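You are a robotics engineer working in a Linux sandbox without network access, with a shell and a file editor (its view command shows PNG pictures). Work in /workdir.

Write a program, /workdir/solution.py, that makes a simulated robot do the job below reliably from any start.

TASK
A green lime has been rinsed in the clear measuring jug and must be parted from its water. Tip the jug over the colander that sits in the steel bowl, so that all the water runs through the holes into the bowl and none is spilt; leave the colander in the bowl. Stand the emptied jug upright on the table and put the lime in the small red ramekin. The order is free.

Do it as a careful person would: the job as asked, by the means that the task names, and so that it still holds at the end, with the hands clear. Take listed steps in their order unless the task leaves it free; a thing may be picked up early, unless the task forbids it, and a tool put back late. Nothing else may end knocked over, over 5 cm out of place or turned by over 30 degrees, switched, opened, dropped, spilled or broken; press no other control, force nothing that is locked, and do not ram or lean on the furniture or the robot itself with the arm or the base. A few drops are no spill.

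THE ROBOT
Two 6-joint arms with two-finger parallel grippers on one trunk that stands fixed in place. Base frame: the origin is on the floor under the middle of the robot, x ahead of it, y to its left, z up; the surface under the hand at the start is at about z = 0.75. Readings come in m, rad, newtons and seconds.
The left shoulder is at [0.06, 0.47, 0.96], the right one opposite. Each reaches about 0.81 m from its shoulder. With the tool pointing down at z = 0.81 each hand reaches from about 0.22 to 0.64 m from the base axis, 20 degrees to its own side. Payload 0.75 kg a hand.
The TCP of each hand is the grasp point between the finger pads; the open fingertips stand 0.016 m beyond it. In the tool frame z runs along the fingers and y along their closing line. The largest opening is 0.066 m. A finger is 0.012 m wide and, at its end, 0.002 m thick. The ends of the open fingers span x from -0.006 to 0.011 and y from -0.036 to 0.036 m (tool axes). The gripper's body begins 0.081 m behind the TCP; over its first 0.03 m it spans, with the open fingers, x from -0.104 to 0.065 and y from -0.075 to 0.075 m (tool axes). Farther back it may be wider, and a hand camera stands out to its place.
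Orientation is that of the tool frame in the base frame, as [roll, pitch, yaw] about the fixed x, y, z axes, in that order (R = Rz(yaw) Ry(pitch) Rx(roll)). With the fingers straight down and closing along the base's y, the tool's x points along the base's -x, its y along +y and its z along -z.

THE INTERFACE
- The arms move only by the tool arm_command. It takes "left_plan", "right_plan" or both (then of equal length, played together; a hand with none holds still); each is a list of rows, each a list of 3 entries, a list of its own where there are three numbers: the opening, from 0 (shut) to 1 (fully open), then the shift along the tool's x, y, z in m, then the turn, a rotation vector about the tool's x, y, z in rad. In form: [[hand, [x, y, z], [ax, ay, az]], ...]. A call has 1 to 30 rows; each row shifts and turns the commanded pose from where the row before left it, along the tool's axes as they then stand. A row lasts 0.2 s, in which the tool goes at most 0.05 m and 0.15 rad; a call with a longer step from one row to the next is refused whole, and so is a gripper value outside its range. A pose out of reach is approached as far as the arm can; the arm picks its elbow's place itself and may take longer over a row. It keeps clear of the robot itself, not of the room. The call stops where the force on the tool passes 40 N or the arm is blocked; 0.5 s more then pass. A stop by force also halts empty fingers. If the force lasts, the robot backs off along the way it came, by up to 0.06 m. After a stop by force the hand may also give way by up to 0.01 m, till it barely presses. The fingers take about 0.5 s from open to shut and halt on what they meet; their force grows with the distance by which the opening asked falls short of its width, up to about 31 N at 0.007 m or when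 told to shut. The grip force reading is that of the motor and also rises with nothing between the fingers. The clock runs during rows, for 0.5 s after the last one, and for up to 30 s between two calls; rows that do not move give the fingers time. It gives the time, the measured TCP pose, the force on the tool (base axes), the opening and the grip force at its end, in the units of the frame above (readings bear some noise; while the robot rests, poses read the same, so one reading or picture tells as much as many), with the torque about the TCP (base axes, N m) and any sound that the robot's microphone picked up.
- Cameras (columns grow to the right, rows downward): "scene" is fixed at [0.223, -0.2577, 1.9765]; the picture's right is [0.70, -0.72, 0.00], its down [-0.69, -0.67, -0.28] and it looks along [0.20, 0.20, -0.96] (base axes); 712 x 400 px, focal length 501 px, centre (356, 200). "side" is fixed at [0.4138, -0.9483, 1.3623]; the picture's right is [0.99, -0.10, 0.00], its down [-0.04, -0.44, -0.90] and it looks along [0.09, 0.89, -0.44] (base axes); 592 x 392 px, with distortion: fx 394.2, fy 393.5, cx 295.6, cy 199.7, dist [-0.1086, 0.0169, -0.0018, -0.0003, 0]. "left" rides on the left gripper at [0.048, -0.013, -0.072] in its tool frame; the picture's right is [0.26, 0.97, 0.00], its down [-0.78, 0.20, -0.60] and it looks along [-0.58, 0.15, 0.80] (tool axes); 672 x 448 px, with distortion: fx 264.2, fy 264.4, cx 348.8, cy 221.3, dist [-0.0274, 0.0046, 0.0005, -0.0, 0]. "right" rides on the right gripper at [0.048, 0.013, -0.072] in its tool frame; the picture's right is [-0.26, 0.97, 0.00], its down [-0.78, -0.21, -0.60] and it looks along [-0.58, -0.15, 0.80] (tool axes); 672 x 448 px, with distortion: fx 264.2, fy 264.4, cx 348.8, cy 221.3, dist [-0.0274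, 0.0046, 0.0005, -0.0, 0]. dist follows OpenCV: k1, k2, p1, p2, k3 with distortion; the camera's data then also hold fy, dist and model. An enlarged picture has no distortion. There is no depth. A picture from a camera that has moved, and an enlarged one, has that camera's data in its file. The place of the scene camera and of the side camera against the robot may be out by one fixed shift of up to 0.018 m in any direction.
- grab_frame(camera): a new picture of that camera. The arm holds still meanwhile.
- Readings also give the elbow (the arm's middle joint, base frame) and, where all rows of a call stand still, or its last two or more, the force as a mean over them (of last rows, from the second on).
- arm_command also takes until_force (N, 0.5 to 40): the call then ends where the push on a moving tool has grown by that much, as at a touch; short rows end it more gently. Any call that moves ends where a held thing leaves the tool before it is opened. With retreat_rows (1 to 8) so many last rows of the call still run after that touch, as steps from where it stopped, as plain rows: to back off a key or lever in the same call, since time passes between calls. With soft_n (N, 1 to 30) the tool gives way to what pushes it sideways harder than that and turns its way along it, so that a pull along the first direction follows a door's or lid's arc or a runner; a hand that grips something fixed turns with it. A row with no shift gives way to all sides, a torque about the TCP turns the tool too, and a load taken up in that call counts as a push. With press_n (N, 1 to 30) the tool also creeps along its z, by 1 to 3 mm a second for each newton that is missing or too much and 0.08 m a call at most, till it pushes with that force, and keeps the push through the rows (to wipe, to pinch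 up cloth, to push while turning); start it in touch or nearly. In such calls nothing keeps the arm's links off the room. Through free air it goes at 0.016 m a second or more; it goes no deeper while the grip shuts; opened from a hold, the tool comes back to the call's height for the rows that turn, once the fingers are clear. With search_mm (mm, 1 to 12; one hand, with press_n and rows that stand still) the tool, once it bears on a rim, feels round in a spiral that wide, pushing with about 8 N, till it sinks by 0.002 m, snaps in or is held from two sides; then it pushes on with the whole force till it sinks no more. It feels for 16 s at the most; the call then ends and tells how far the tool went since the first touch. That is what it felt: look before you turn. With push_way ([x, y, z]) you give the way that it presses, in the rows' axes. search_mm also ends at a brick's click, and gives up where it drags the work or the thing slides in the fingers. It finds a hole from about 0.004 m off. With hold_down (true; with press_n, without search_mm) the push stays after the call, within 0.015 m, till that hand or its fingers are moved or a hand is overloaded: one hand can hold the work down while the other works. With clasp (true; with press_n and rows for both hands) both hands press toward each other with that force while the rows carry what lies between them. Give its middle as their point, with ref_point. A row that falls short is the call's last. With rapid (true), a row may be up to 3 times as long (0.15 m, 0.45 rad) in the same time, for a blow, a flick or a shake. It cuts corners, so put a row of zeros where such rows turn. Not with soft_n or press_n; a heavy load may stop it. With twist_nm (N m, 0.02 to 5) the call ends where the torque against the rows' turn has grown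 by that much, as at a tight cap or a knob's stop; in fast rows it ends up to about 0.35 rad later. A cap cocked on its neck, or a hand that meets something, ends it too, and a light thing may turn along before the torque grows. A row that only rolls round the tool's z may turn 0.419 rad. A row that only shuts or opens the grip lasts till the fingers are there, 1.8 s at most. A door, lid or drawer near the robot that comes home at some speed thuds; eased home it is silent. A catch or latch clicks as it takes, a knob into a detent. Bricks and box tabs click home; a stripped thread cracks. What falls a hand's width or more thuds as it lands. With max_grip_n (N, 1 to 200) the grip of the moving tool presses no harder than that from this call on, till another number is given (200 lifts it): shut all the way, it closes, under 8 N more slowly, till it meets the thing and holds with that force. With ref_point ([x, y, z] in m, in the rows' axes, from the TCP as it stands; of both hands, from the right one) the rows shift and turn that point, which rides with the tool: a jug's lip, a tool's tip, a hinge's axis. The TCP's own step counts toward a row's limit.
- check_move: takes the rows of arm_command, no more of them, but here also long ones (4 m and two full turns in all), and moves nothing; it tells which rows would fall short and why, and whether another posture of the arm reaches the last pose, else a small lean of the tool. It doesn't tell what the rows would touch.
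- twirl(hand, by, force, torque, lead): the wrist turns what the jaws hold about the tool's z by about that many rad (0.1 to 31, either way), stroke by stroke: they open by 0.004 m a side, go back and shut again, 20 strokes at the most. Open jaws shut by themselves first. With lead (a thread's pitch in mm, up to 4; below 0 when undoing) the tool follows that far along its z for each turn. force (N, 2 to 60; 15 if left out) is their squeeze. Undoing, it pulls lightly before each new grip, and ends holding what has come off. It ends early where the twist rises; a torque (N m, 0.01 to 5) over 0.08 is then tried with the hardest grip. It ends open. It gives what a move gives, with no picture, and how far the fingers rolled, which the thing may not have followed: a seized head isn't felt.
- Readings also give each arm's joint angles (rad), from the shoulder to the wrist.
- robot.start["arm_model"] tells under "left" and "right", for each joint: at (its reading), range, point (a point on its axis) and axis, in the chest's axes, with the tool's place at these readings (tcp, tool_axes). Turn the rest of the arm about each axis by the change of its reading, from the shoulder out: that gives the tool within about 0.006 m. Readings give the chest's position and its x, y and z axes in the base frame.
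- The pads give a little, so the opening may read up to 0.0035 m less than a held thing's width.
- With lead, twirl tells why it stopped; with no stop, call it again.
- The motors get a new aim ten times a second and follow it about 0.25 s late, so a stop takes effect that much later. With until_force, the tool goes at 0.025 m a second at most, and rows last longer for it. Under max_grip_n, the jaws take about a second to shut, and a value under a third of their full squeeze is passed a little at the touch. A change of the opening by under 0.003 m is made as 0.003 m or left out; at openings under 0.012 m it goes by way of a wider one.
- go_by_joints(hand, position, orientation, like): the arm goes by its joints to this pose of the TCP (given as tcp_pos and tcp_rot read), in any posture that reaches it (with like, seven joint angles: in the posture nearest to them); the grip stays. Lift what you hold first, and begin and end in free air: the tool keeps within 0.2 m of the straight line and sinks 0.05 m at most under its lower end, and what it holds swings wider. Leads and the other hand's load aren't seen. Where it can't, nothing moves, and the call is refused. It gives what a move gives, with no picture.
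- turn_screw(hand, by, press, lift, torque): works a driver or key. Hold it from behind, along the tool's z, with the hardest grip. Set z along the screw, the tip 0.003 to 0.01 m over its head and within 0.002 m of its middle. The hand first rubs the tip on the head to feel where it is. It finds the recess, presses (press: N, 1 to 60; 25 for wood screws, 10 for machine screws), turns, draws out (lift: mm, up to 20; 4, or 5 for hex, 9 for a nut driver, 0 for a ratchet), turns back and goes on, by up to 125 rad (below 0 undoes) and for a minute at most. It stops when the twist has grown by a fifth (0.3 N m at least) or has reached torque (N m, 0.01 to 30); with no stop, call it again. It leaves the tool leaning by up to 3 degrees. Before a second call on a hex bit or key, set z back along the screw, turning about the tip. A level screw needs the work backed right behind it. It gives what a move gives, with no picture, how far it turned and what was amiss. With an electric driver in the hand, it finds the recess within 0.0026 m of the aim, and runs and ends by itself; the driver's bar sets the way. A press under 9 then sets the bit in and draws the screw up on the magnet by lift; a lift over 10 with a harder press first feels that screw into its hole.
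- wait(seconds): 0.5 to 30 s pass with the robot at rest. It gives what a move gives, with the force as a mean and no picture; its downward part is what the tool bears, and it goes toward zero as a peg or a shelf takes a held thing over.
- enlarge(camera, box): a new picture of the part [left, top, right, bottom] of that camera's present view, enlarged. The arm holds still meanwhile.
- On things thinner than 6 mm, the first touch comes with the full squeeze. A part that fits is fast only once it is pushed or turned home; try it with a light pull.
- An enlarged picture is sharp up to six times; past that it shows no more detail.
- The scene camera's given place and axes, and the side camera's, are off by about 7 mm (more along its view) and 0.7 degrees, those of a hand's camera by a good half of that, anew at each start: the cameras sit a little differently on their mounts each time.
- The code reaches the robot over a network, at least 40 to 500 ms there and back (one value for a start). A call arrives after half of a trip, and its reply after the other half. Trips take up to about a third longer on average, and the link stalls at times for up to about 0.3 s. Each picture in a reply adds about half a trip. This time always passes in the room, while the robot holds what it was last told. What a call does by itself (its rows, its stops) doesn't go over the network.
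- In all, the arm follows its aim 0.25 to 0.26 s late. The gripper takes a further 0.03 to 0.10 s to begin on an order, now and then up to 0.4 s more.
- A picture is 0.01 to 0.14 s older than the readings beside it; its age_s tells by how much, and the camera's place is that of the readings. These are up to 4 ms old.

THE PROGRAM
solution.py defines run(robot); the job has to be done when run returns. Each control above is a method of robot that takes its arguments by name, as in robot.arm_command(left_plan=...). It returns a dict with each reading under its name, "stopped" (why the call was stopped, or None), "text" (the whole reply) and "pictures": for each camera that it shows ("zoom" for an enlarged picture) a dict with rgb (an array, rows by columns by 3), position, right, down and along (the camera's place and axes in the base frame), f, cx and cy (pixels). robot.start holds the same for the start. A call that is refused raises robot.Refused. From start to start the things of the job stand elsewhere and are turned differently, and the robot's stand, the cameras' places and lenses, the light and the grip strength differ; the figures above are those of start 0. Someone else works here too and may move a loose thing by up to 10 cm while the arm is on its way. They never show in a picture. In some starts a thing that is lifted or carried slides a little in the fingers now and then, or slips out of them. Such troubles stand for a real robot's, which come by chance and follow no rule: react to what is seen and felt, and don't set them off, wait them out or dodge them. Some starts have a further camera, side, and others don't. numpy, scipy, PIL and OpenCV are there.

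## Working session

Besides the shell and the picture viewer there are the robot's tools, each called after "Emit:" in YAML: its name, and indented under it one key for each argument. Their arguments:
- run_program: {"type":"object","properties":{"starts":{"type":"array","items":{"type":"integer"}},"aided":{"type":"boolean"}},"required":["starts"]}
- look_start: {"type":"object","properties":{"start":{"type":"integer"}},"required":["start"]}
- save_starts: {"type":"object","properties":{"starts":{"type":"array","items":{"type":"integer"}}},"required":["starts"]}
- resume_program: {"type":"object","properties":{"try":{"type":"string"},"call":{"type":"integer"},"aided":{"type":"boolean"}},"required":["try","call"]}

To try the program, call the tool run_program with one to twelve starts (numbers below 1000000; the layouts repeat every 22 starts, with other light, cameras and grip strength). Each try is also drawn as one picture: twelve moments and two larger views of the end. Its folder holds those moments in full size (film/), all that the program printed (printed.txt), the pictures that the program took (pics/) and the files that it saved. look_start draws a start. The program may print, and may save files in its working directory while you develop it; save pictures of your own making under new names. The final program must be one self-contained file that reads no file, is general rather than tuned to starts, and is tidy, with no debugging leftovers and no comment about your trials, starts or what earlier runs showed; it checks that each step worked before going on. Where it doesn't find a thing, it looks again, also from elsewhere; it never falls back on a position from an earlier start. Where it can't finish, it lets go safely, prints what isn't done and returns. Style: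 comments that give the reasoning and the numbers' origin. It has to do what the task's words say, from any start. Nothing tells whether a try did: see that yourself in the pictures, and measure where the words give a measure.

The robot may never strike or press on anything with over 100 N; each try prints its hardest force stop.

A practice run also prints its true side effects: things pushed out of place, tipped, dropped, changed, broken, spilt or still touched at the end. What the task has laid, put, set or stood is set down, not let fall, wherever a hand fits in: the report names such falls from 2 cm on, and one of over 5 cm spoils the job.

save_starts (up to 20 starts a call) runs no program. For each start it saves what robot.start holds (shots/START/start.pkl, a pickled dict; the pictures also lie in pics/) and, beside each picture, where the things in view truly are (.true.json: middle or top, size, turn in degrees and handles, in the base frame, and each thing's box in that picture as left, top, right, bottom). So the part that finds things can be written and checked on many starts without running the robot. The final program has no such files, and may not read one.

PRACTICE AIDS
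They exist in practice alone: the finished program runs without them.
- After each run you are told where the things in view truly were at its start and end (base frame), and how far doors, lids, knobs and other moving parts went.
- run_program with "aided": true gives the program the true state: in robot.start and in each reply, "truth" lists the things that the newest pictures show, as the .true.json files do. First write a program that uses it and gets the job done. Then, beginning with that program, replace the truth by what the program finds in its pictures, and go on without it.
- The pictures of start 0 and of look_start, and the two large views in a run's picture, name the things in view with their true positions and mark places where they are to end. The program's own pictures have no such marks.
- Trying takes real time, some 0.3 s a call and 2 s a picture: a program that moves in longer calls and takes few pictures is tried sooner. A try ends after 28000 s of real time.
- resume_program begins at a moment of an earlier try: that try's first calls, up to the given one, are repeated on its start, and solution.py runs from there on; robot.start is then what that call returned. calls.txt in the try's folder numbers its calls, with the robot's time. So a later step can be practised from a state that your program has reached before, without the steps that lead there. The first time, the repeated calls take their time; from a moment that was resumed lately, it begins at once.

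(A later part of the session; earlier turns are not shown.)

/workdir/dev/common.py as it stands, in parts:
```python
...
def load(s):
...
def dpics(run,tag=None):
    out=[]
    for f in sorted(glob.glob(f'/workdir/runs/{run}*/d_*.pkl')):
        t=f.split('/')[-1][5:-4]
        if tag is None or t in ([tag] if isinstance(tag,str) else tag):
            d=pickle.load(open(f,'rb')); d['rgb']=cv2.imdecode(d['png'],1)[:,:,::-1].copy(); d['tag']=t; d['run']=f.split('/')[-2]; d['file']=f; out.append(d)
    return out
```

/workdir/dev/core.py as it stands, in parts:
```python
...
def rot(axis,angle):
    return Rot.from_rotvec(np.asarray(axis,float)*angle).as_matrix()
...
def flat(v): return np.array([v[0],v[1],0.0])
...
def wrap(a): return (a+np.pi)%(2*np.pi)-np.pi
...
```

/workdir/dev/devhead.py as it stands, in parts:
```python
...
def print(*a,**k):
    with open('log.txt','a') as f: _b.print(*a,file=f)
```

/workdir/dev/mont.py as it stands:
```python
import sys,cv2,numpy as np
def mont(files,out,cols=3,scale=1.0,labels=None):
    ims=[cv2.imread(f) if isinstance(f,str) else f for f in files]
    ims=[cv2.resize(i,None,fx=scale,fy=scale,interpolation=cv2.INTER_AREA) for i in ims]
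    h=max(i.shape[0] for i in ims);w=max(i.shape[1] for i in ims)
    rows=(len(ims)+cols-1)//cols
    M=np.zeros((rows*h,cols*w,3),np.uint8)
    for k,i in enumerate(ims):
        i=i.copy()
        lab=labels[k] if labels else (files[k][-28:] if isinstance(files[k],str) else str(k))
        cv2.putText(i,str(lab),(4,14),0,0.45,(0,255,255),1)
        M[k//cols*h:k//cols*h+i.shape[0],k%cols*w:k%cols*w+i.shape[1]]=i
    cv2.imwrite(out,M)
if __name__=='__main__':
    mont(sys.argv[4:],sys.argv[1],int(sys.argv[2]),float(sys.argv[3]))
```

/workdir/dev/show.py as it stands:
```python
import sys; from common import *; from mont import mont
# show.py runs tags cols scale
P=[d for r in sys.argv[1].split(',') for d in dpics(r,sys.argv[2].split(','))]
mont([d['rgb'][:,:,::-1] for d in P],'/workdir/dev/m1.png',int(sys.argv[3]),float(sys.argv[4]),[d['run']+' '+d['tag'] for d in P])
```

View /workdir/dev/m1.png

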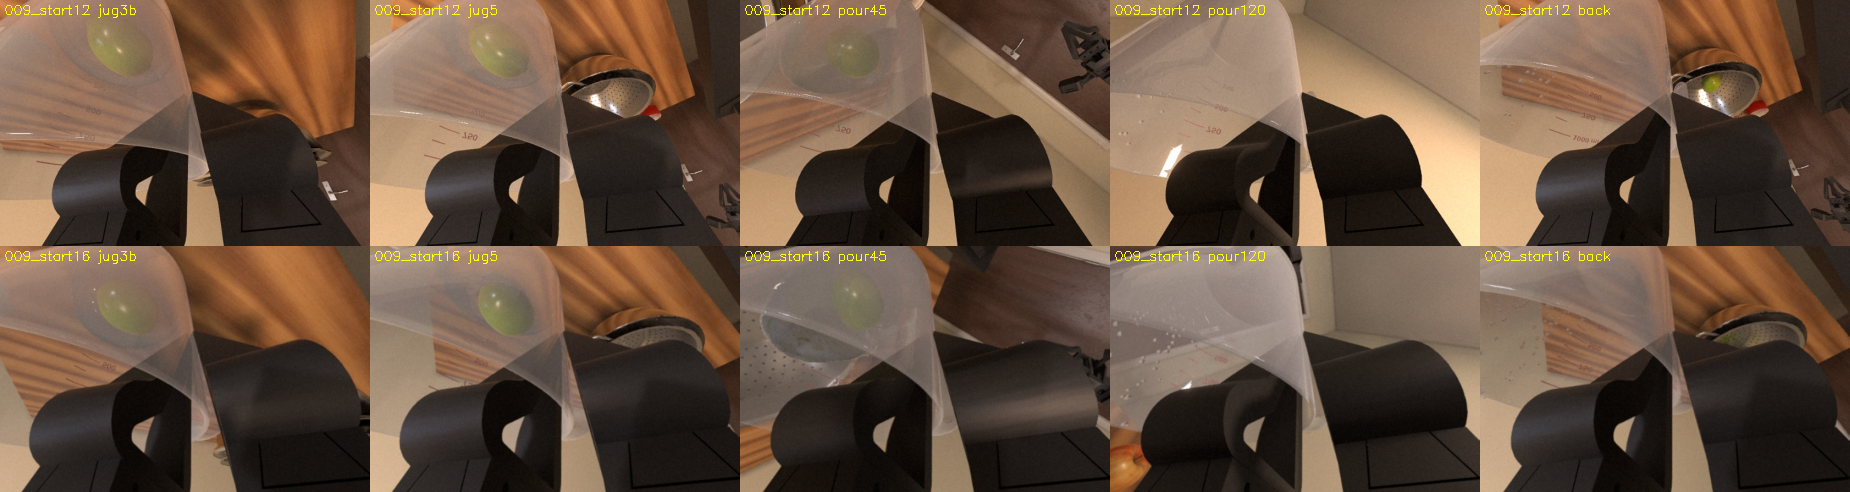

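```bash
cd /workdir/dev; cat > t9.py <<'E'
from core import *
from common import *
import os
np.set_printoptions(precision=0,suppress=True,linewidth=200)
for run in sorted(os.listdir('../runs')):
    if run<'007': continue
    P={d['tag']:d for d in dpics(run+'/../'+run if False else run+'/',None)} if False else None
    P={}
    for f in sorted(glob.glob(f'../runs/{run}/d_*.pkl')):
        t=f.split('/')[-1][5:-4]
        if t in('jug3','jug4','pour45','pour120','back','scene'): P[t]=pickle.load(open(f,'rb'))
    depth=0.02 if run<'009' else 0.033
    # nominal in-hand centre from the pose at the grasp
    c0=np.array(P['scene']['truth']['measuring jug']['centre']);p0,R0=P['jug3']['tcp'];inh=(c0-p0)@R0
    out=[]
    for t in('jug4','pour45','pour120','back'):
        p,R=P[t]['tcp'];out.append(1000*(np.array(P[t]['truth']['measuring jug']['centre'])-(p+R@inh)))
    print(run,*out,[P[t]['truth']['measuring jug']['tilt'] for t in('pour45','pour120','back')])
E
python3 t9.py; grep -B1 -A1 "TEXT stopped" ../runs/009_start12/log.txt | cut -c1-150
```

```text
007_start0 [-1.  9.  4.] [-1.  6.  3.] [-11.   7. -12.] [-1.  8.  3.] [41, 116, 3]
008_start1 [-3.  1. -1.] [5. 1. 7.] [ 19. -11.   9.] [-0.  3. -0.] [46, 122, 5]
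008_start10 [-4.  3. -2.] [-3. -3. -7.] [-9. -1.  3.] [-1. -2. -2.] [46, 124, 4]
008_start11 [ 3.  0. -1.] [9. 2. 5.] [16. -5.  0.] [5. 4. 3.] [46, 120, 7]
008_start2 [-3.  3.  1.] [-6.  1. -4.] [-15.   3.  -2.] [-2. -0.  1.] [42, 121, 2]
008_start3 [ 0. -4.  2.] [ 4. -4.  8.] [ 24. -20.   2.] [-3.  5.  3.] [45, 119, 4]
008_start4 [ -6.   1. -22.] [-7. 12. -7.] [ 8.  5. 19.] [-10.   5. -29.] [46, 120, 8]
008_start5 [-5.  1. -1.] [-5.  4. -4.] [-16.   9.  -9.] [-3.  0. -1.] [46, 120, 3]
008_start6 [-8.  5.  1.] [-15.   8.  -7.] [-40.  24. -17.] [-6.  1.  0.] [45, 119, 3]
008_start7 [-4.  8.  0.] [-7.  6.  1.] [-17.   7.  -3.] [ 1.  8. -1.] [45, 120, 6]
008_start8 [-2.  1. -3.] [2. 7. 6.] [20. -6. 12.] [-1.  8. -7.] [51, 126, 9]
008_start9 [-10.   1.  -3.] [-11.   6.  -1.] [-13.   8.  -1.] [ -8.   3. -10.] [50, 123, 9]
009_start12 [-0.  1. -1.] [ 4.  4. -2.] [15. -6. 12.] [ -2.   6. -24.] [49, 126, 8]
009_start13 [-7. -2.  2.] [-7. -3. -6.] [-26.  10.  -9.] [-1. -2.  3.] [40, 118, 7]
009_start14 [-3.  3. -3.] [-7.  2. -3.] [-9.  0. -0.] [-3.  1. -3.] [48, 125, 6]
009_start15 [-6. -6.  1.] [-7. -5. -5.] [-17.   3.  -4.] [-4. -6.  0.] [45, 122, 5]
009_start16 [-4. -5. -1.] [ -7.  -0. -12.] [-25.   7.  -1.] [ -3.  -9. -20.] [46, 123, 4]
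009_start17 [ -3. -12.  -4.] [ 2. -8.  2.] [ 30. -21.  18.] [ 2. -4. -9.] [50, 129, 12]
009_start18 [-2. -7. -3.] [ 1. -3. 18.] [ 24. -20.  23.] [-6.  3. -1.] [52, 128, 9]
009_start19 [-9. -5. -1.] [-9. -3. -4.] [-9. -1. -3.] [-8. -4. -1.] [45, 122, 5]
009_start20 [-5. -4. -0.] [-0.  2.  8.] [ 16. -13.  15.] [-3.  7. -2.] [50, 126, 9]
009_start21 [-5.  1. -5.] [-3.  0.  8.] [ 17. -16.  18.] [-6.  6. -7.] [52, 128, 12]
009_start26 [-6. -3.  1.] [ 0. -1.  8.] [ 17. -10.  14.] [-2.  6. -2.] [44, 123, 8]
009_start33 [ -3. -15.   5.] [  1. -13.   1.] [ 1. -9. -8.] [ -3. -11.   4.] [43, 119, 3]
t=95.3 l p=[ 0.3959 -0.0341  0.9003] e=[0.5 2.8 1.7] [ 0.1 -0.1  0.5] drift=[1. 0. 2.] D=0.598 s=[ 1. -1.] |F|=33 Fz=-4.6 w=0.066 q=[ 0.05  1.54 -0.27
   TEXT stopped in row 2 (left hand): the force on the tool passed its limit at 40 N (the readings are from after the stop); the commanded pose is now
   TEXT stopped in row 1 (left hand): the force on the tool passed its limit at 40 N (the readings are from after the stop); the commanded pose is now
t=99.9 l p=[ 0.3971 -0.0313  0.8967] e=[-0.7 -0.   5.3] [ 0.1  0.3 -0.2] drift=[0. 0. 6.] D=0.598 s=[-1. -1.] |F|=18 Fz=-3.9 w=0.066 q=[ 0.05  1.5  -0
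```

```bash
cd /workdir/dev; python3 - <<'E'
from common import *
import collections
C=collections.Counter()
for s in range(40):
    d,T,B=load(s)
    for k,c in d['pictures'].items(): C[(k,c.get('model'),c['rgb'].shape,'dist' in c)]+=1
    C[tuple(T['lime']['size'])]+=1
print(C)
print([(round(load(s)[0]['pictures']['right']['f']),load(s)[0]['pictures']['right'].get('dist',[0])[0]) for s in range(0,40,3)])
for s in range(0,40,4):
    d=load(s)[0];c=d['pictures']['right']
    from scipy.spatial.transform import Rotation as Rot
    R=Rot.from_euler('xyz',d['right_tcp_rot']).as_matrix();print(np.round((c['position']-d['right_tcp_pos'])@R,3),np.round(c['along']@R,2),np.round(c['right']@R,2),c['cx'],c['cy'])
E
python3 show.py 008_start1/,008_start2,008_start3,008_start5,008_start6,008_start8,008_start10,009_start20 jug1,col1,lime2,ram1 8 0.36 2>&1 | tail -1
```

```text
Counter({('scene', None, (400, 712, 3), False): 40, ('right', 'radial', (448, 672, 3), True): 40, ('left', 'radial', (448, 672, 3), True): 40, ('side', 'radial', (392, 592, 3), True): 40, (0.059, 0.048, 0.046): 40})
[(264, np.float64(-0.0274)), (264, np.float64(-0.0274)), (264, np.float64(-0.0274)), (264, np.float64(-0.0274)), (264, np.float64(-0.0274)), (264, np.float64(-0.0274)), (264, np.float64(-0.0274)), (264, np.float64(-0.0274)), (264, np.float64(-0.0274)), (264, np.float64(-0.0274)), (264, np.float64(-0.0274)), (264, np.float64(-0.0274)), (264, np.float64(-0.0274)), (264, np.float64(-0.0274))]
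[ 0.048  0.012 -0.073] [-0.58 -0.15  0.8 ] [-0.25  0.97 -0.  ] 348.8 221.3
[ 0.049  0.013 -0.072] [-0.58 -0.15  0.8 ] [-0.26  0.97 -0.  ] 348.8 221.3
[ 0.049  0.013 -0.073] [-0.58 -0.15  0.8 ] [-0.25  0.97  0.  ] 348.8 221.3
[ 0.048  0.014 -0.072] [-0.58 -0.15  0.8 ] [-0.26  0.97 -0.  ] 348.8 221.3
[ 0.048  0.012 -0.072] [-0.58 -0.15  0.8 ] [-0.26  0.97 -0.  ] 348.8 221.3
[ 0.048  0.012 -0.072] [-0.58 -0.15  0.8 ] [-0.25  0.97 -0.  ] 348.8 221.3
[ 0.048  0.013 -0.072] [-0.58 -0.15  0.8 ] [-0.26  0.97 -0.  ] 348.8 221.3
[ 0.048  0.013 -0.072] [-0.58 -0.15  0.8 ] [-0.26  0.97 -0.  ] 348.8 221.3
[ 0.049  0.012 -0.072] [-0.58 -0.15  0.8 ] [-0.25  0.97 -0.  ] 348.8 221.3
[ 0.048  0.013 -0.072] [-0.58 -0.15  0.8 ] [-0.26  0.97  0.  ] 348.8 221.3
```

View /workdir/dev/m1.png

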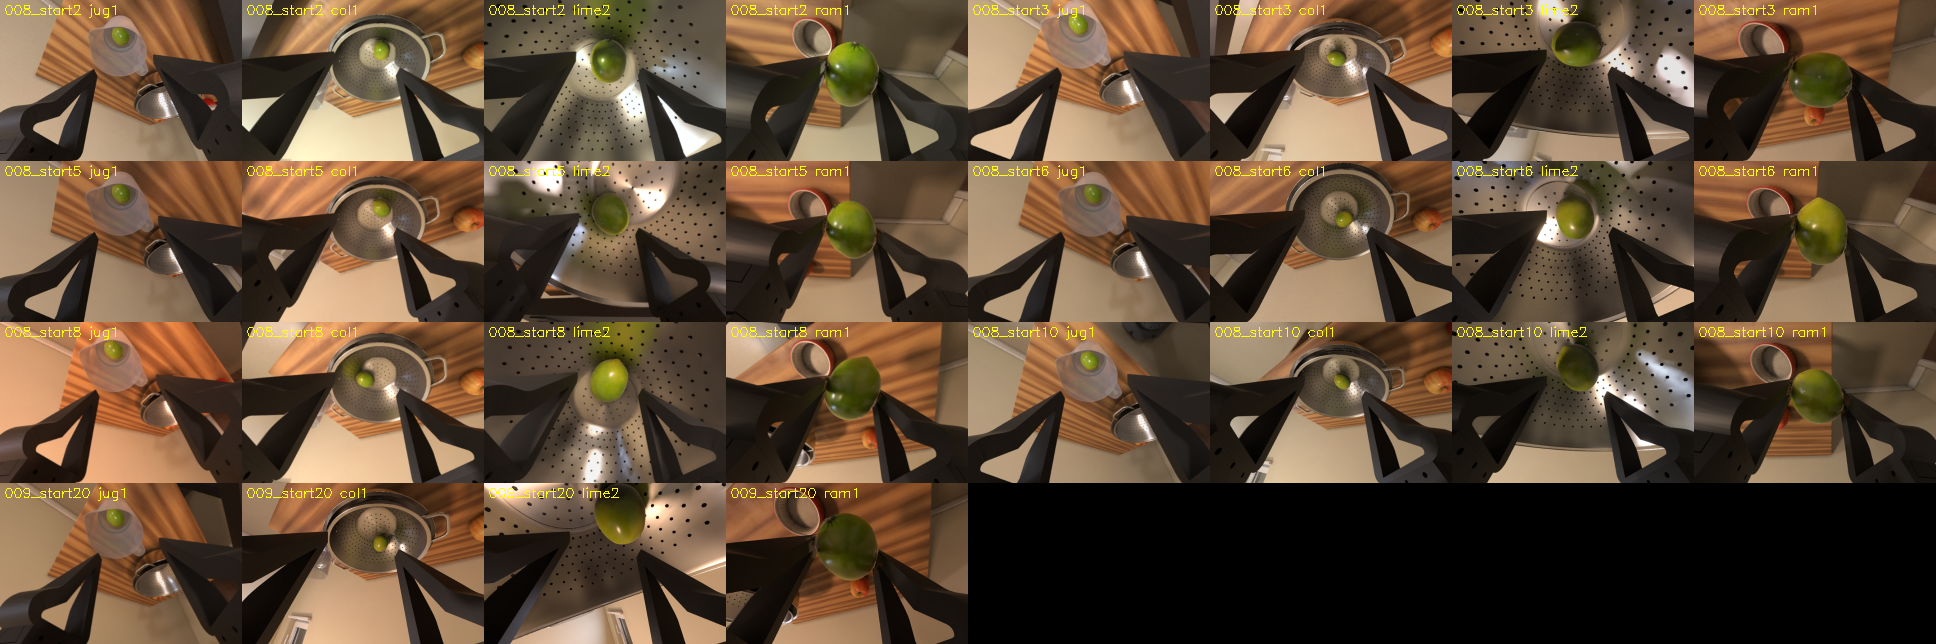

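```bash
cd /workdir/dev; cat > vision.py <<'E'
class View:
    """One picture as a pinhole camera, with colour features that shade does not change."""

    def __init__(self, picture, hidden=()):
        rgb, self.f = picture["rgb"], picture["f"]
        self.middle = np.array([picture["cx"], picture["cy"]])
        self.origin = np.array(picture["position"], float)
        self.axes = np.array([picture[k] for k in ("right", "down", "along")], float)
        if picture.get("dist") is not None:
            lens = np.array([[self.f, 0, picture["cx"]], [0, picture["fy"], picture["cy"]], [0, 0, 1]])
            rgb = cv2.undistort(rgb, lens, np.array(picture["dist"], float))
        self.rgb = rgb
        r, g, b = np.log(rgb.astype(np.float32) + 10).transpose(2, 0, 1)
        self.features = {"grey": b - r, "green": g - 0.7 * r - 0.3 * b, "light": g}
        self.clear = np.ones(rgb.shape[:2], np.float32)
        for points in hidden:
            hull = cv2.convexHull(self.pixel(points).astype(np.int32))
            cv2.fillConvexPoly(self.clear, hull, 0)
            cv2.polylines(self.clear, [hull], True, 0, 16)

    def pixel(self, points):
        local = (points - self.origin) @ self.axes.T
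        return self.middle + self.f * local[..., :2] / np.maximum(local[..., 2:], 0.005)

    def sample(self, image, points):
        uv = self.pixel(points).astype(np.float32)
        return cv2.remap(image, uv, None, cv2.INTER_LINEAR)

    def match(self, shape, guess, reach, coarse, fine, allowed=None):
        guess = np.array(guess, float)
        reach = np.array(reach, float)
        lever = np.array([1, 1, 1, shape.lever])[:len(guess)]
        def grid(span, step):
            ticks = [np.arange(-n, n + 1) * step / arm for n, arm in zip(np.ceil(span * lever / step - 1e-6), lever)]
            return np.stack(np.meshgrid(*ticks), -1).reshape(-1, len(guess))
        step, poses = coarse, guess + grid(reach, coarse)
        if allowed:
            poses = poses[allowed(poses)]
        for keep in (6, 3, 1, 1, 1, 1, 1):
            scores = self.score(shape, poses, 1.2 * step)
            if step <= fine:
                break
            best = []
            for _ in range(keep):
                best.append(poses[np.argmax(scores)])
                scores[np.abs((poses - best[-1]) * lever).max(1) < 2.5 * step] = -9
            poses = (np.array(best)[:, None] + grid((reach > 0) * step / lever, step / 2)).reshape(-1, len(guess))
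            step /= 2
        return poses[np.argmax(scores)], scores.max()

    def score(self, shape, poses, width):
        distance = (poses[:, :3].mean(0) - self.origin) @ self.axes[2]
        blur = max(0.5 * width * self.f / distance, 0.7)
        images = {name: cv2.GaussianBlur(self.features[name], (0, 0), blur) for name in shape.uses}
        scores = []
        for part in np.array_split(poses, len(poses) // 4000 + 1):
            points, outward = shape.outline(part, self.origin)
            inner, outer = points - width * outward, points + width * outward
            steps = {k: self.sample(im, inner) - self.sample(im, outer) for k, im in images.items()}
            seen = np.minimum(self.sample(self.clear, inner), self.sample(self.clear, outer)) > 0.99
            scores.append((shape.rate(steps) * seen).mean(1))
        return np.concatenate(scores)


def circle(n):
    a = np.arange(n) * 2 * np.pi / n
    return np.stack([np.cos(a), np.sin(a), np.zeros(n)], -1)


def turned(vectors, yaw):
    c, s = np.cos(yaw)[:, None], np.sin(yaw)[:, None]
    x, y, z = np.moveaxis(vectors, -1, 0)
    return np.stack(np.broadcast_arrays(c * x - s * y, s * x + c * y, z), -1)


class Bowl:
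    uses, lever = ("grey",), 1
    def outline(self, poses, eye):
        return poses[:, None] + 0.13 * circle(60), circle(60)
    def rate(self, steps):
        return np.tanh(steps["grey"] / 0.3)


class Ramekin:
    uses, lever = ("green", "grey"), 1
    def outline(self, poses, eye):
        return poses[:, None] + 0.0415 * circle(40), circle(40)
    def rate(self, steps):
        return np.tanh(steps["green"] / 0.2) * 0.5 + np.tanh(steps["grey"] / 0.4) * 0.5


class Lime:
    uses, lever = ("green", "light"), 0.008
    AXES = np.array([0.028, 0.0235, 0.0235])
    def outline(self, poses, eye):
        yaw = poses[:, 3] if poses.shape[1] > 3 else np.zeros(len(poses))
        axes = self.AXES if poses.shape[1] > 3 else np.full(3, 0.025)
        sight = turned((eye - poses[:, :3])[:, None], -yaw) / axes
        far = np.linalg.norm(sight, axis=-1, keepdims=True)
        sight /= far
        u = np.cross(sight, [0.6, 0.8, 0]); u /= np.linalg.norm(u, axis=-1, keepdims=True)
        around = circle(40)[:, :1] * u + circle(40)[:, 1:2] * np.cross(sight, u)
        edge = turned((sight / far + np.sqrt(1 - far ** -2) * around) * axes, yaw)
        return poses[:, None, :3] + edge, turned(around, yaw)
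    def rate(self, steps):
        return 0.75 * np.tanh(steps["green"] / 0.3) + 0.25 * np.tanh(abs(steps["light"]) / 0.5)


class Jug:
    uses, lever = ("grey",), 0.08
    def outline(self, poses, eye):
        centre, yaw = poses[:, None, :3], poses[:, 3] if poses.shape[1] > 3 else None
        out = np.broadcast_to(circle(48), (len(poses), 48, 3))
        sight = eye - centre
        # The wall leans out by 0.01 in 0.145; where the eye sees its outer face the outline is the base.
        faces = ((out - 0.069 * Z) * (sight - 0.06 * out)).sum(-1, keepdims=True) > 0
        points = np.where(faces, 0.05 * out - 0.145 * Z, 0.06 * out)
        P, N = [points], [out]
        P.append(0.06 * out[:, ::2]); N.append(-out[:, ::2] * faces[:, ::2])
        if yaw is not None:
            P.append(turned(self.MARKS, yaw)); N.append(turned(self.NORMALS, yaw))
        return centre + np.concatenate(P, 1), np.concatenate(N, 1)
    MARKS = np.array([[-r, s * 0.01, -0.012] for r in (0.07, 0.078, 0.086, 0.094) for s in (-1, 1)] + [[-0.1015, 0, -0.02]] * 2
                     + [[0.0715, 0, 0]] * 2 + [[0.063, s * 0.015, 0] for s in (-1, 1)])
    NORMALS = np.array([[0, s, 0] for r in range(4) for s in (-1, 1)] + [[-1, 0, 0]] * 2 + [[1, 0, 0]] * 2 + [[0.8, s * 0.6, 0] for s in (-1, 1)], float)
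    def rate(self, steps):
        return np.tanh(steps["grey"] / 0.2)
E
cat > vt.py <<'E'
from common import *
from mont import mont
import os,time
exec(open('core.py').read()); exec(open('vision.py').read())
np.set_printoptions(precision=1,suppress=True,linewidth=200)
RUNS=[r for r in sorted(os.listdir('../runs')) if r>='007' and glob.glob(f'../runs/{r}/d_*')]
def get(run,tag):
    f=sorted(glob.glob(f'../runs/{run}/d_??_{tag}.pkl'))
    if not f: return None
    d=pickle.load(open(f[0],'rb')); d['rgb']=cv2.imdecode(d['png'],1)[:,:,::-1].copy(); return d
def draw(v,shape,pose,im=None,col=(255,0,255)):
    if im is None: im=(v.rgb[:,:,::-1]*(0.6+0.4*v.clear[...,None])).astype(np.uint8).copy()
    P,N=shape.outline(np.array([pose]),v.origin)
    for u in v.pixel(P[0]): cv2.circle(im,(int(round(u[0]*16)),int(round(u[1]*16))),24,col,-1,cv2.LINE_AA,4)
    return im
def tj(d):
    t=d['truth']['measuring jug'];a=np.radians(t['yaw']);return np.r_[flat(t['centre'])-0.015*rot(Z,a)@X+JUG_TOP*Z,wrap(a+np.pi)]
def hid(d):
    p,R=d['tcp'];w=d['width']
    return [p+np.array([[0.002+a*x,s*(w/2+t*b),z] for z,x,t in((0.016,0.006,0.003),(-0.02,0.014,0.03),(-0.055,0.022,0.05)) for a in(-1,1) for b in(0,1)])@R.T for s in(-1,1)]
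E
cat > v1.py <<'E'
exec(open('vt.py').read())
ims=[]
for run in RUNS:
    d=get(run,'scene');v=View(d);T=d['truth'];t=time.time()
    b,sb=v.match(Bowl(),[0.5,0,0.875],[0.35,0.5,0],0.012,0.003)
    far=lambda P:np.linalg.norm(P[:,:2]-b[:2],axis=1)>0.15
    l,sl=v.match(Lime(),[0.5,0,0.777],[0.35,0.55,0],0.008,0.002)
    r,sr=v.match(Ramekin(),[0.5,0,0.796],[0.35,0.55,0],0.004,0.002,far)
    j,sj=v.match(Jug(),[0.5,0,0.895],[0.35,0.55,0],0.008,0.002,far)
    print(run,'bowl',1000*(b-T['steel mixing bowl']['centre'])[:2],'%.2f'%sb,'lime',1000*(l-T['lime']['centre'])[:2],'%.2f'%sl,'ram',1000*(r-T['ramekin']['centre'])[:2],'%.2f'%sr,'jug',1000*(j-tj(d)[:3])[:2],'%.2f'%sj,'%.1fs'%(time.time()-t))
E
python3 v1.py
```

```text
007_start0 bowl [-1.  9.] 0.77 lime [0. 9.] 0.55 ram [ 1. 15.] 0.50 jug [0. 9.] 0.51 1.4s
008_start1 bowl [-13.  -7.] 0.62 lime [-18.  -8.] 0.42 ram [-19.  -4.] 0.45 jug [-176.  580.] 0.27 1.3s
008_start10 bowl [ 8. -1.] 0.46 lime [ 1. -2.] 0.36 ram [1. 0.] 0.49 jug [-1. -2.] 0.22 1.3s
008_start11 bowl [-6. 16.] 0.60 lime [-13.  22.] 0.48 ram [-14.  20.] 0.57 jug [-13.  18.] 0.38 1.3s
008_start2 bowl [  7. -30.] 0.59 lime [  4. -26.] 0.43 ram [ -2. -34.] 0.53 jug [  2. -28.] 0.27 1.4s
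008_start3 bowl [ -1. -10.] 0.70 lime [ -4. -14.] 0.42 ram [ -9. -11.] 0.53 jug [-58. 534.] 0.27 1.3s
008_start4 bowl [ 5. -7.] 0.78 lime [ -2. -12.] 0.50 ram [ 0. -8.] 0.60 jug [ -2. -12.] 0.32 1.3s
008_start5 bowl [-4. -9.] 0.65 lime [-9. -8.] 0.43 ram [-11. -13.] 0.51 jug [-11. -10.] 0.39 1.3s
008_start6 bowl [ 11. -17.] 0.73 lime [  8. -18.] 0.52 ram [  4. -15.] 0.66 jug [  6. -16.] 0.51 1.3s
008_start7 bowl [ 23. -20.] 0.54 lime [ 12. -15.] 0.41 ram [ 17. -20.] 0.57 jug [ 10. -15.] 0.39 1.2s
008_start8 bowl [18. 32.] 0.65 lime [16. 33.] 0.52 ram [11. 35.] 0.56 jug [16. 31.] 0.23 1.3s
008_start9 bowl [-4.  4.] 0.71 lime [-8.  5.] 0.40 ram [-9.  7.] 0.45 jug [-10.   3.] 0.30 1.2s
009_start12 bowl [17. -9.] 0.63 lime [ 14. -10.] 0.42 ram [10.  0.] 0.44 jug [ 14. -14.] 0.30 1.3s
009_start13 bowl [18.  5.] 0.76 lime [12.  2.] 0.41 ram [18. 11.] 0.45 jug [-100.  618.] 0.30 1.2s
009_start14 bowl [10.  6.] 0.71 lime [14.  4.] 0.55 ram [10.  4.] 0.57 jug [16.  2.] 0.37 1.3s
009_start15 bowl [9. 7.] 0.70 lime [16.  2.] 0.54 ram [12.  6.] 0.57 jug [16.  4.] 0.34 1.4s
009_start16 bowl [-10.  13.] 0.65 lime [-14.  10.] 0.43 ram [-9. 25.] 0.48 jug [-20.   6.] 0.32 1.5s
009_start17 bowl [-4. -2.] 0.59 lime [-6.  1.] 0.46 ram [-12.  -3.] 0.64 jug [-8. -1.] 0.35 1.4s
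009_start18 bowl [5. 8.] 0.63 lime [-2. 10.] 0.39 ram [2. 7.] 0.49 jug [-86. 694.] 0.29 1.5s
009_start19 bowl [ 3. -3.] 0.73 lime [-6. -4.] 0.46 ram [0. 2.] 0.56 jug [-6. -6.] 0.33 1.4s
009_start20 bowl [-30.   4.] 0.71 lime [-36.  -3.] 0.47 ram [-35.  10.] 0.51 jug [-38.   1.] 0.21 1.5s
009_start21 bowl [  2. -14.] 0.43 lime [-13. 684.] 0.28 ram [-7. -8.] 0.50 jug [-45. 672.] 0.24 1.4s
009_start26 bowl [-10.  -7.] 0.76 lime [-14. -12.] 0.36 ram [-14.  -8.] 0.69 jug [-14. -14.] 0.33 1.5s
009_start33 bowl [-6.  4.] 0.78 lime [-5.  2.] 0.56 ram [-6.  6.] 0.66 jug [-3.  2.] 0.44 1.2s
```

```bash
cd /workdir/dev; cat > v2.py <<'E'
exec(open('vt.py').read())
ims=[];lab=[]
for run in RUNS:
    d=get(run,'zjug');v=View(d);T=d['truth'];t=time.time()
    j,sj=v.match(Jug(),tj(d)[:3],[0.06,0.06,0],0.006,0.0015)
    j,sj2=v.match(Jug(),np.r_[j,0],[0.003,0.003,0,np.pi],0.003,0.0015)
    l,sl=v.match(Lime(),np.r_[j[:2],0.777],[0.05,0.05,0],0.006,0.003)
    im=draw(v,Jug(),j);im=draw(v,Lime(),l,im,(255,255,0));u=v.pixel(j[:3]-0.05*Z).astype(int)
    im=cv2.getRectSubPix(im,(300,300),(float(u[0]),float(u[1])));ims.append(im);lab.append('%s %.2f %.2f %.0f'%(run[4:],sj2,sl,np.degrees(wrap(j[3]-tj(d)[3]))))
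mont(ims,'m1.png',6,1,lab)
E
python3 v2.py
```

```text
(no output)
```

View /workdir/dev/m1.png

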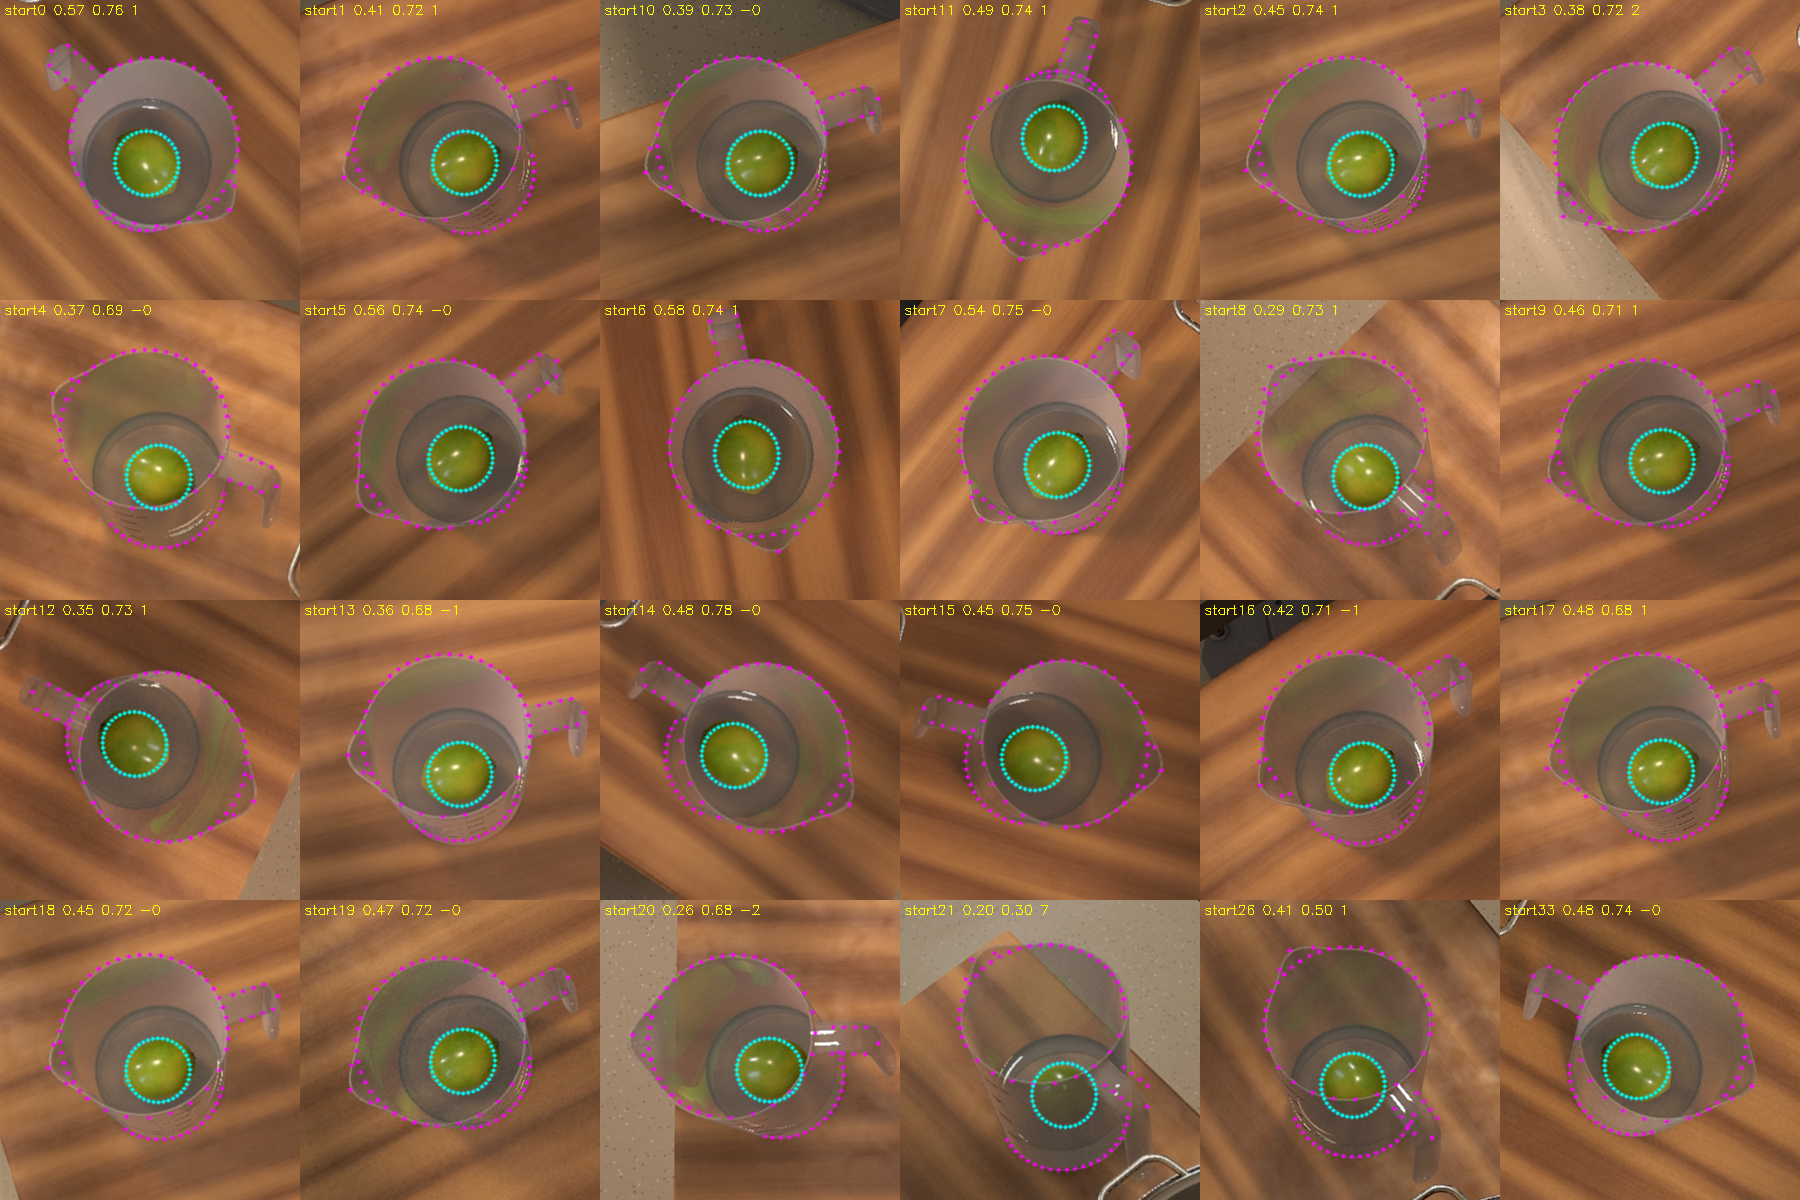

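```bash
cd /workdir/dev; python3 - <<'E'
s=open('vision.py').read()
a=s.index("    def match(");
s=s[:a]+'''    def match(self, outline, guess, reach, coarse, fine, allowed=None):
        guess, reach = np.array(guess, float), np.array(reach, float)
        lever = np.array([1, 1, 1, outline.lever if hasattr(outline,'lever') else 0.08])[:len(guess)]
        def grid(span, step):
            ticks = [np.arange(-n, n + 1) * step / arm for n, arm in zip(np.ceil(span * lever / step - 1e-6), lever)]
            return np.stack(np.meshgrid(*ticks), -1).reshape(-1, len(guess))
        step, poses = coarse, guess + grid(reach, coarse)
        if allowed:
            poses = poses[allowed(poses)]
        for keep in (6, 3, 1, 1, 1, 1, 1):
            scores = self.score(outline, poses, 1.2 * step)
            if step <= fine:
                break
            best = []
            for _ in range(keep):
                best.append(poses[np.argmax(scores)])
                scores[np.abs((poses - best[-1]) * lever).max(1) < 2.5 * step] = -9
            poses = (np.array(best)[:, None] + grid((reach > 0) * step / lever, step / 2)).reshape(-1, len(guess))
            step /= 2
        return poses[np.argmax(scores)], scores.max()

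    def score(self, outline, poses, width):
        distance = (poses[:, :3].mean(0) - self.origin) @ self.axes[2]
        blur = max(0.5 * width * self.f / max(distance, 0.05), 0.7)
        images, scores = {}, []
        for batch in np.array_split(poses, len(poses) // 4000 + 1):
            votes = []
            for points, outward, feature, contrast in outline(batch, self.origin):
                if feature not in images:
                    images[feature] = cv2.GaussianBlur(self.features[feature], (0, 0), blur)
                inner, outer = points - width * outward, points + width * outward
                step = self.sample(images[feature], inner) - self.sample(images[feature], outer)
                seen = np.minimum(self.sample(self.clear, inner), self.sample(self.clear, outer)) > 0.99
                votes.append(np.tanh((abs(step) if feature == "light" else step) / contrast) * seen)
            scores.append(np.hstack(votes).mean(1))
        return np.concatenate(scores)


def circle(n):
    a = np.arange(n) * 2 * np.pi / n
    return np.stack([np.cos(a), np.sin(a), np.zeros(n)], -1)


def turned(vectors, yaw):
    c, s = np.cos(yaw)[:, None], np.sin(yaw)[:, None]
    x, y, z = np.moveaxis(vectors, -1, 0)
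    return np.stack(np.broadcast_arrays(c * x - s * y, s * x + c * y, z), -1)


def bowl_outline(poses, eye):
    yield poses[:, None] + 0.13 * circle(60), circle(60), "grey", 0.3


def ramekin_outline(poses, eye):
    for feature, contrast in (("green", 0.2), ("grey", 0.4)):
        yield poses[:, None] + 0.0415 * circle(32), circle(32), feature, contrast


def lime_outline(poses, eye):
    yaw = poses[:, 3] if poses.shape[1] > 3 else np.zeros(len(poses))
    axes = np.array([0.028, 0.0235, 0.0235]) if poses.shape[1] > 3 else np.full(3, 0.025)
    sight = turned((eye - poses[:, :3])[:, None], -yaw) / axes
    far = np.linalg.norm(sight, axis=-1, keepdims=True)
    sight /= far
    u = np.cross(sight, [0.6, 0.8, 0]); u /= np.linalg.norm(u, axis=-1, keepdims=True)
    around = circle(42)[:, :1] * u + circle(42)[:, 1:2] * np.cross(sight, u)
    edge = poses[:, None, :3] + turned((sight / far + np.sqrt(1 - far ** -2) * around) * axes, yaw)
    outward = turned(around, yaw)
    yield edge, outward, "green", 0.3
    yield edge[:, ::3], outward[:, ::3], "light", 0.5
lime_outline.lever=0.008

JUG_MARKS = np.array([[-r, s * 0.01, -0.012, 0, s, 0] for r in (0.07, 0.078, 0.086, 0.094) for s in (-1, 1)] + [[-0.1015, 0, -0.02, -1, 0, 0]] * 2
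                 + [[0.0715, 0, 0, 1, 0, 0]] * 2 + [[0.063, s * 0.015, 0, 0.8, s * 0.6, 0] for s in (-1, 1)])
def jug_outline(poses, eye):
    centre, out = poses[:, None, :3], circle(48)
    near = ((out - 0.069 * Z) * (eye - centre - 0.06 * out)).sum(-1, keepdims=True) > 0
    yield centre + 0.06 * out, np.where(near, -out, out), "grey", 0.2
    yield centre + 0.05 * out[::2] - 0.145 * Z, out[::2] * near[:, ::2], "grey", 0.2
    if poses.shape[1] > 3:
        yield centre + turned(JUG_MARKS[:, :3], poses[:, 3]), turned(JUG_MARKS[:, 3:], poses[:, 3]), "grey", 0.2

def full_jug_outline(poses, eye):
    yield from jug_outline(poses, eye)
    yield poses[:, None] + 0.05 * circle(16) - 0.122 * Z, circle(16), "grey", 0.2
    yield poses[:, None] + 0.025 * circle(16) - 0.118 * Z, circle(16), "green", 0.2
'''
open('vision.py','w').write(s)
s=open('vt.py').read()
s=s.replace("P,N=shape.outline(np.array([pose]),v.origin)","P=np.hstack([p[0] for p in shape(np.array([pose]),v.origin)])")
open('vt.py','w').write(s)
E
cat > v1.py <<'E'
exec(open('vt.py').read())
ims=[]
for run in RUNS:
    d=get(run,'scene');v=View(d);T=d['truth'];t=time.time()
    b,sb=v.match(bowl_outline,[0.5,0,0.875],[0.35,0.5,0],0.012,0.003)
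    far=lambda P:np.linalg.norm(P[:,:2]-b[:2],axis=1)>0.15
    r,sr=v.match(ramekin_outline,[0.5,0,0.796],[0.35,0.55,0],0.005,0.003,far)
    r2,sr2=v.match(ramekin_outline,[0.5,0,0.796],[0.35,0.55,0],0.005,0.003,lambda P:far(P)&(np.linalg.norm(P-r,axis=1)>0.06))
    far2=lambda P:far(P)&(np.linalg.norm(P[:,:2]-r[:2],axis=1)>0.09)
    j,sj=v.match(full_jug_outline,[0.5,0,0.895],[0.35,0.55,0],0.008,0.004,far2)
    j2,sj2=v.match(full_jug_outline,[0.5,0,0.895],[0.35,0.55,0],0.008,0.004,lambda P:far2(P)&(np.linalg.norm(P-j,axis=1)>0.08))
    print(run,'bowl %.2f'%sb,'ram',1000*(r-T['ramekin']['centre'])[:2],'%.2f %.2f'%(sr,sr2),'jug',1000*(j-tj(d)[:3])[:2],'%.2f %.2f'%(sj,sj2),'%.1fs'%(time.time()-t))
E
python3 v1.py
cat > v3.py <<'E'
exec(open('vt.py').read())
ims=[];lab=[]
for run in RUNS:
    out=[]
    for tag in('jug1','jug2','jug3'):
        d=get(run,tag);v=View(d,hid(d));t=time.time();g=tj(d)
        if tag=='jug1':
            j,sj=v.match(jug_outline,g[:3]+[0.02,-0.02,0],[0.05,0.05,0.012],0.006,0.003)
            j,sj=v.match(jug_outline,np.r_[j,g[3]],[0.003,0.003,0.003,0.3],0.003,0.0015)
        else: j,sj=v.match(jug_outline,np.r_[j[:3],j[3]],[0.015,0.015,0.012,0],0.003,0.0015)
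        out.append('%s %.2f %.0f'%(1000*(j-g)[:3],sj,np.degrees(wrap(j[3]-g[3]))))
        if tag!='jug3': ims.append(draw(v,jug_outline,j)[:260,60:500]);lab.append(run[4:]+' %.2f'%sj)
    print(run,*out,sep=' | ')
mont(ims,'m1.png',8,0.56,lab)
E
python3 v3.py
```

```text
007_start0 bowl 0.77 ram [ 0.5 14. ] 0.59 0.30 jug [4. 9.] 0.49 0.18 2.0s
008_start1 bowl 0.62 ram [-17.5  -5.5] 0.50 0.14 jug [-20. -10.] 0.42 0.14 2.0s
008_start10 bowl 0.46 ram [ 1.5 -1.5] 0.56 0.15 jug [-3. -4.] 0.31 0.16 1.9s
008_start11 bowl 0.60 ram [-13.5  19. ] 0.64 0.16 jug [-13.  20.] 0.47 0.16 2.0s
008_start2 bowl 0.59 ram [ -1.5 -34.5] 0.58 0.17 jug [  0. -30.] 0.40 0.14 2.0s
008_start3 bowl 0.70 ram [-10. -11.] 0.60 0.14 jug [ -8. -14.] 0.33 0.15 1.9s
008_start4 bowl 0.78 ram [-0.5 -6.5] 0.65 0.13 jug [ -4. -12.] 0.43 0.11 2.0s
008_start5 bowl 0.65 ram [-10.5 -12.5] 0.58 0.21 jug [-11. -10.] 0.46 0.11 1.5s
008_start6 bowl 0.73 ram [  5.  -16.5] 0.74 0.22 jug [  6. -16.] 0.58 0.14 1.5s
008_start7 bowl 0.54 ram [ 16.5 -20.5] 0.63 0.16 jug [ 12. -11.] 0.45 0.15 1.5s
008_start8 bowl 0.65 ram [10.  33.5] 0.66 0.18 jug [14. 31.] 0.36 0.15 1.5s
008_start9 bowl 0.71 ram [-9.5  8.5] 0.53 0.22 jug [-12.   3.] 0.40 0.15 1.4s
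009_start12 bowl 0.63 ram [9.5 0.5] 0.52 0.15 jug [ 12. -16.] 0.45 0.15 1.5s
009_start13 bowl 0.76 ram [18.  13.5] 0.52 0.16 jug [6. 0.] 0.42 0.17 1.4s
009_start14 bowl 0.71 ram [11.5  5.5] 0.65 0.15 jug [18. -2.] 0.48 0.13 1.5s
009_start15 bowl 0.70 ram [12.5  5. ] 0.66 0.15 jug [18. -4.] 0.45 0.15 1.6s
009_start16 bowl 0.65 ram [-9.5 24.5] 0.55 0.16 jug [-20.   8.] 0.48 0.21 1.5s
009_start17 bowl 0.59 ram [-12.  -3.] 0.70 0.15 jug [-12.  -1.] 0.45 0.16 1.4s
009_start18 bowl 0.63 ram [0.5 7.5] 0.56 0.16 jug [-8. 10.] 0.40 0.16 1.5s
009_start19 bowl 0.73 ram [0.  0.5] 0.63 0.14 jug [-6. -6.] 0.42 0.14 1.5s
009_start20 bowl 0.71 ram [-37.   11.5] 0.57 0.17 jug [-38.  -1.] 0.33 0.12 1.5s
009_start21 bowl 0.43 ram [-8.5 -9.5] 0.56 0.20 jug [ -5. -26.] 0.21 0.19 1.9s
009_start26 bowl 0.76 ram [-13.   -6.5] 0.74 0.16 jug [-16. -16.] 0.44 0.16 1.9s
009_start33 bowl 0.78 ram [-6.   6.5] 0.74 0.24 jug [-1.  0.] 0.49 0.14 2.0s
007_start0 | [-4.  -9.5 -6. ] 0.34 2 | [  2.  -11.  -10.5] 0.20 2 | [ 14.  -12.5  -9. ] 0.10 2
008_start1 | [12.5 -2.  -1.5] 0.43 4 | [8. 1. 3.] 0.27 4 | [6.5 4.  1.5] 0.10 4
008_start10 | [ 6.5 14.5  6. ] 0.43 4 | [-2.5  2.5  9. ] 0.18 4 | [ 2.  11.5  7.5] 0.09 4
008_start11 | [ -4.  -5. -12.] 0.45 -4 | [-11.5   8.5  -9. ] 0.16 -4 | [-13.   20.5 -24. ] 0.06 -4
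008_start2 | [ 5.   8.5 -3. ] 0.46 -3 | [ 5.  4. -3.] 0.24 -3 | [2.  2.5 0. ] 0.13 -3
008_start3 | [ -4.  -21.5  -1.5] 0.38 2 | [-7.  -9.5 -1.5] 0.17 2 | [-8.5  5.5 -4.5] 0.11 2
008_start4 | [ 3.5 -2.   0. ] 0.41 2 | [ 0.5 -0.5  3. ] 0.23 2 | [-5.5 -0.5  4.5] 0.10 2
008_start5 | [-2.5  5.5  3. ] 0.47 -2 | [2.  2.5 0. ] 0.20 -2 | [5.  8.5 0. ] 0.10 -2
008_start6 | [-7. 10.  3.] 0.42 11 | [ 5.  -0.5  1.5] 0.15 11 | [5. 7. 3.] 0.08 11
008_start7 | [-10.   -2.    4.5] 0.48 -5 | [-16.   -6.5   1.5] 0.18 -5 | [ 0.5  5.5 -3. ] 0.12 -5
008_start8 | [ 8. -5. -9.] 0.40 2 | [ 8.  4. -6.] 0.23 2 | [ 8.  14.5 -7.5] 0.15 2
008_start9 | [  3.5   1.  -12. ] 0.41 6 | [12.5  2.5 -6. ] 0.23 6 | [14.  11.5 -7.5] 0.16 6
009_start12 | [ 5.  -5.  -1.5] 0.46 -2 | [ 3.5 -0.5 -0. ] 0.23 -2 | [ 6.5 14.5 -3. ] 0.08 -2
009_start13 | [-7.  11.5  1.5] 0.44 6 | [-1.  1. -3.] 0.18 6 | [ 8.  -8.   4.5] 0.06 6
009_start14 | [ 2.   1.  -4.5] 0.46 -1 | [ 2. -2. -3.] 0.25 -1 | [ 5.   7.  -4.5] 0.13 -1
009_start15 | [ 3.5 17.5  0. ] 0.45 1 | [ 9.5 11.5  0. ] 0.27 1 | [ 9.5 14.5  1.5] 0.10 1
009_start16 | [-10.  10.   3.] 0.40 2 | [-4.   5.5  0. ] 0.23 2 | [-7.  14.5  0. ] 0.12 2
009_start17 | [21.5  5.5 -1.5] 0.41 4 | [8.  8.5 7.5] 0.23 4 | [ 5.  14.5  4.5] 0.07 4
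009_start18 | [  3.5 -14.   -6. ] 0.37 4 | [ 9.5  4.  -7.5] 0.20 4 | [-1.  16.  -7.5] 0.08 4
009_start19 | [5.  2.5 0. ] 0.47 2 | [ 6.5 -0.5  1.5] 0.24 2 | [5.  4.  1.5] 0.08 2
009_start20 | [ 8.   1.  -4.5] 0.46 0 | [ 3.5  4.  -0. ] 0.25 0 | [ 3.5 14.5 -3. ] 0.07 0
009_start21 | [14.   1.  -1.5] 0.40 6 | [15.5  2.5  4.5] 0.20 6 | [11.   5.5  3. ] 0.07 6
009_start26 | [12.5 -3.5 -6. ] 0.40 2 | [ 8.  -0.5  0. ] 0.24 2 | [ 9.5  8.5 -3. ] 0.08 2
009_start33 | [ 8. -2. -3.] 0.45 -2 | [-7.   5.5  0. ] 0.12 -2 | [-19.5  -8.5 -15. ] 0.04 -2
```

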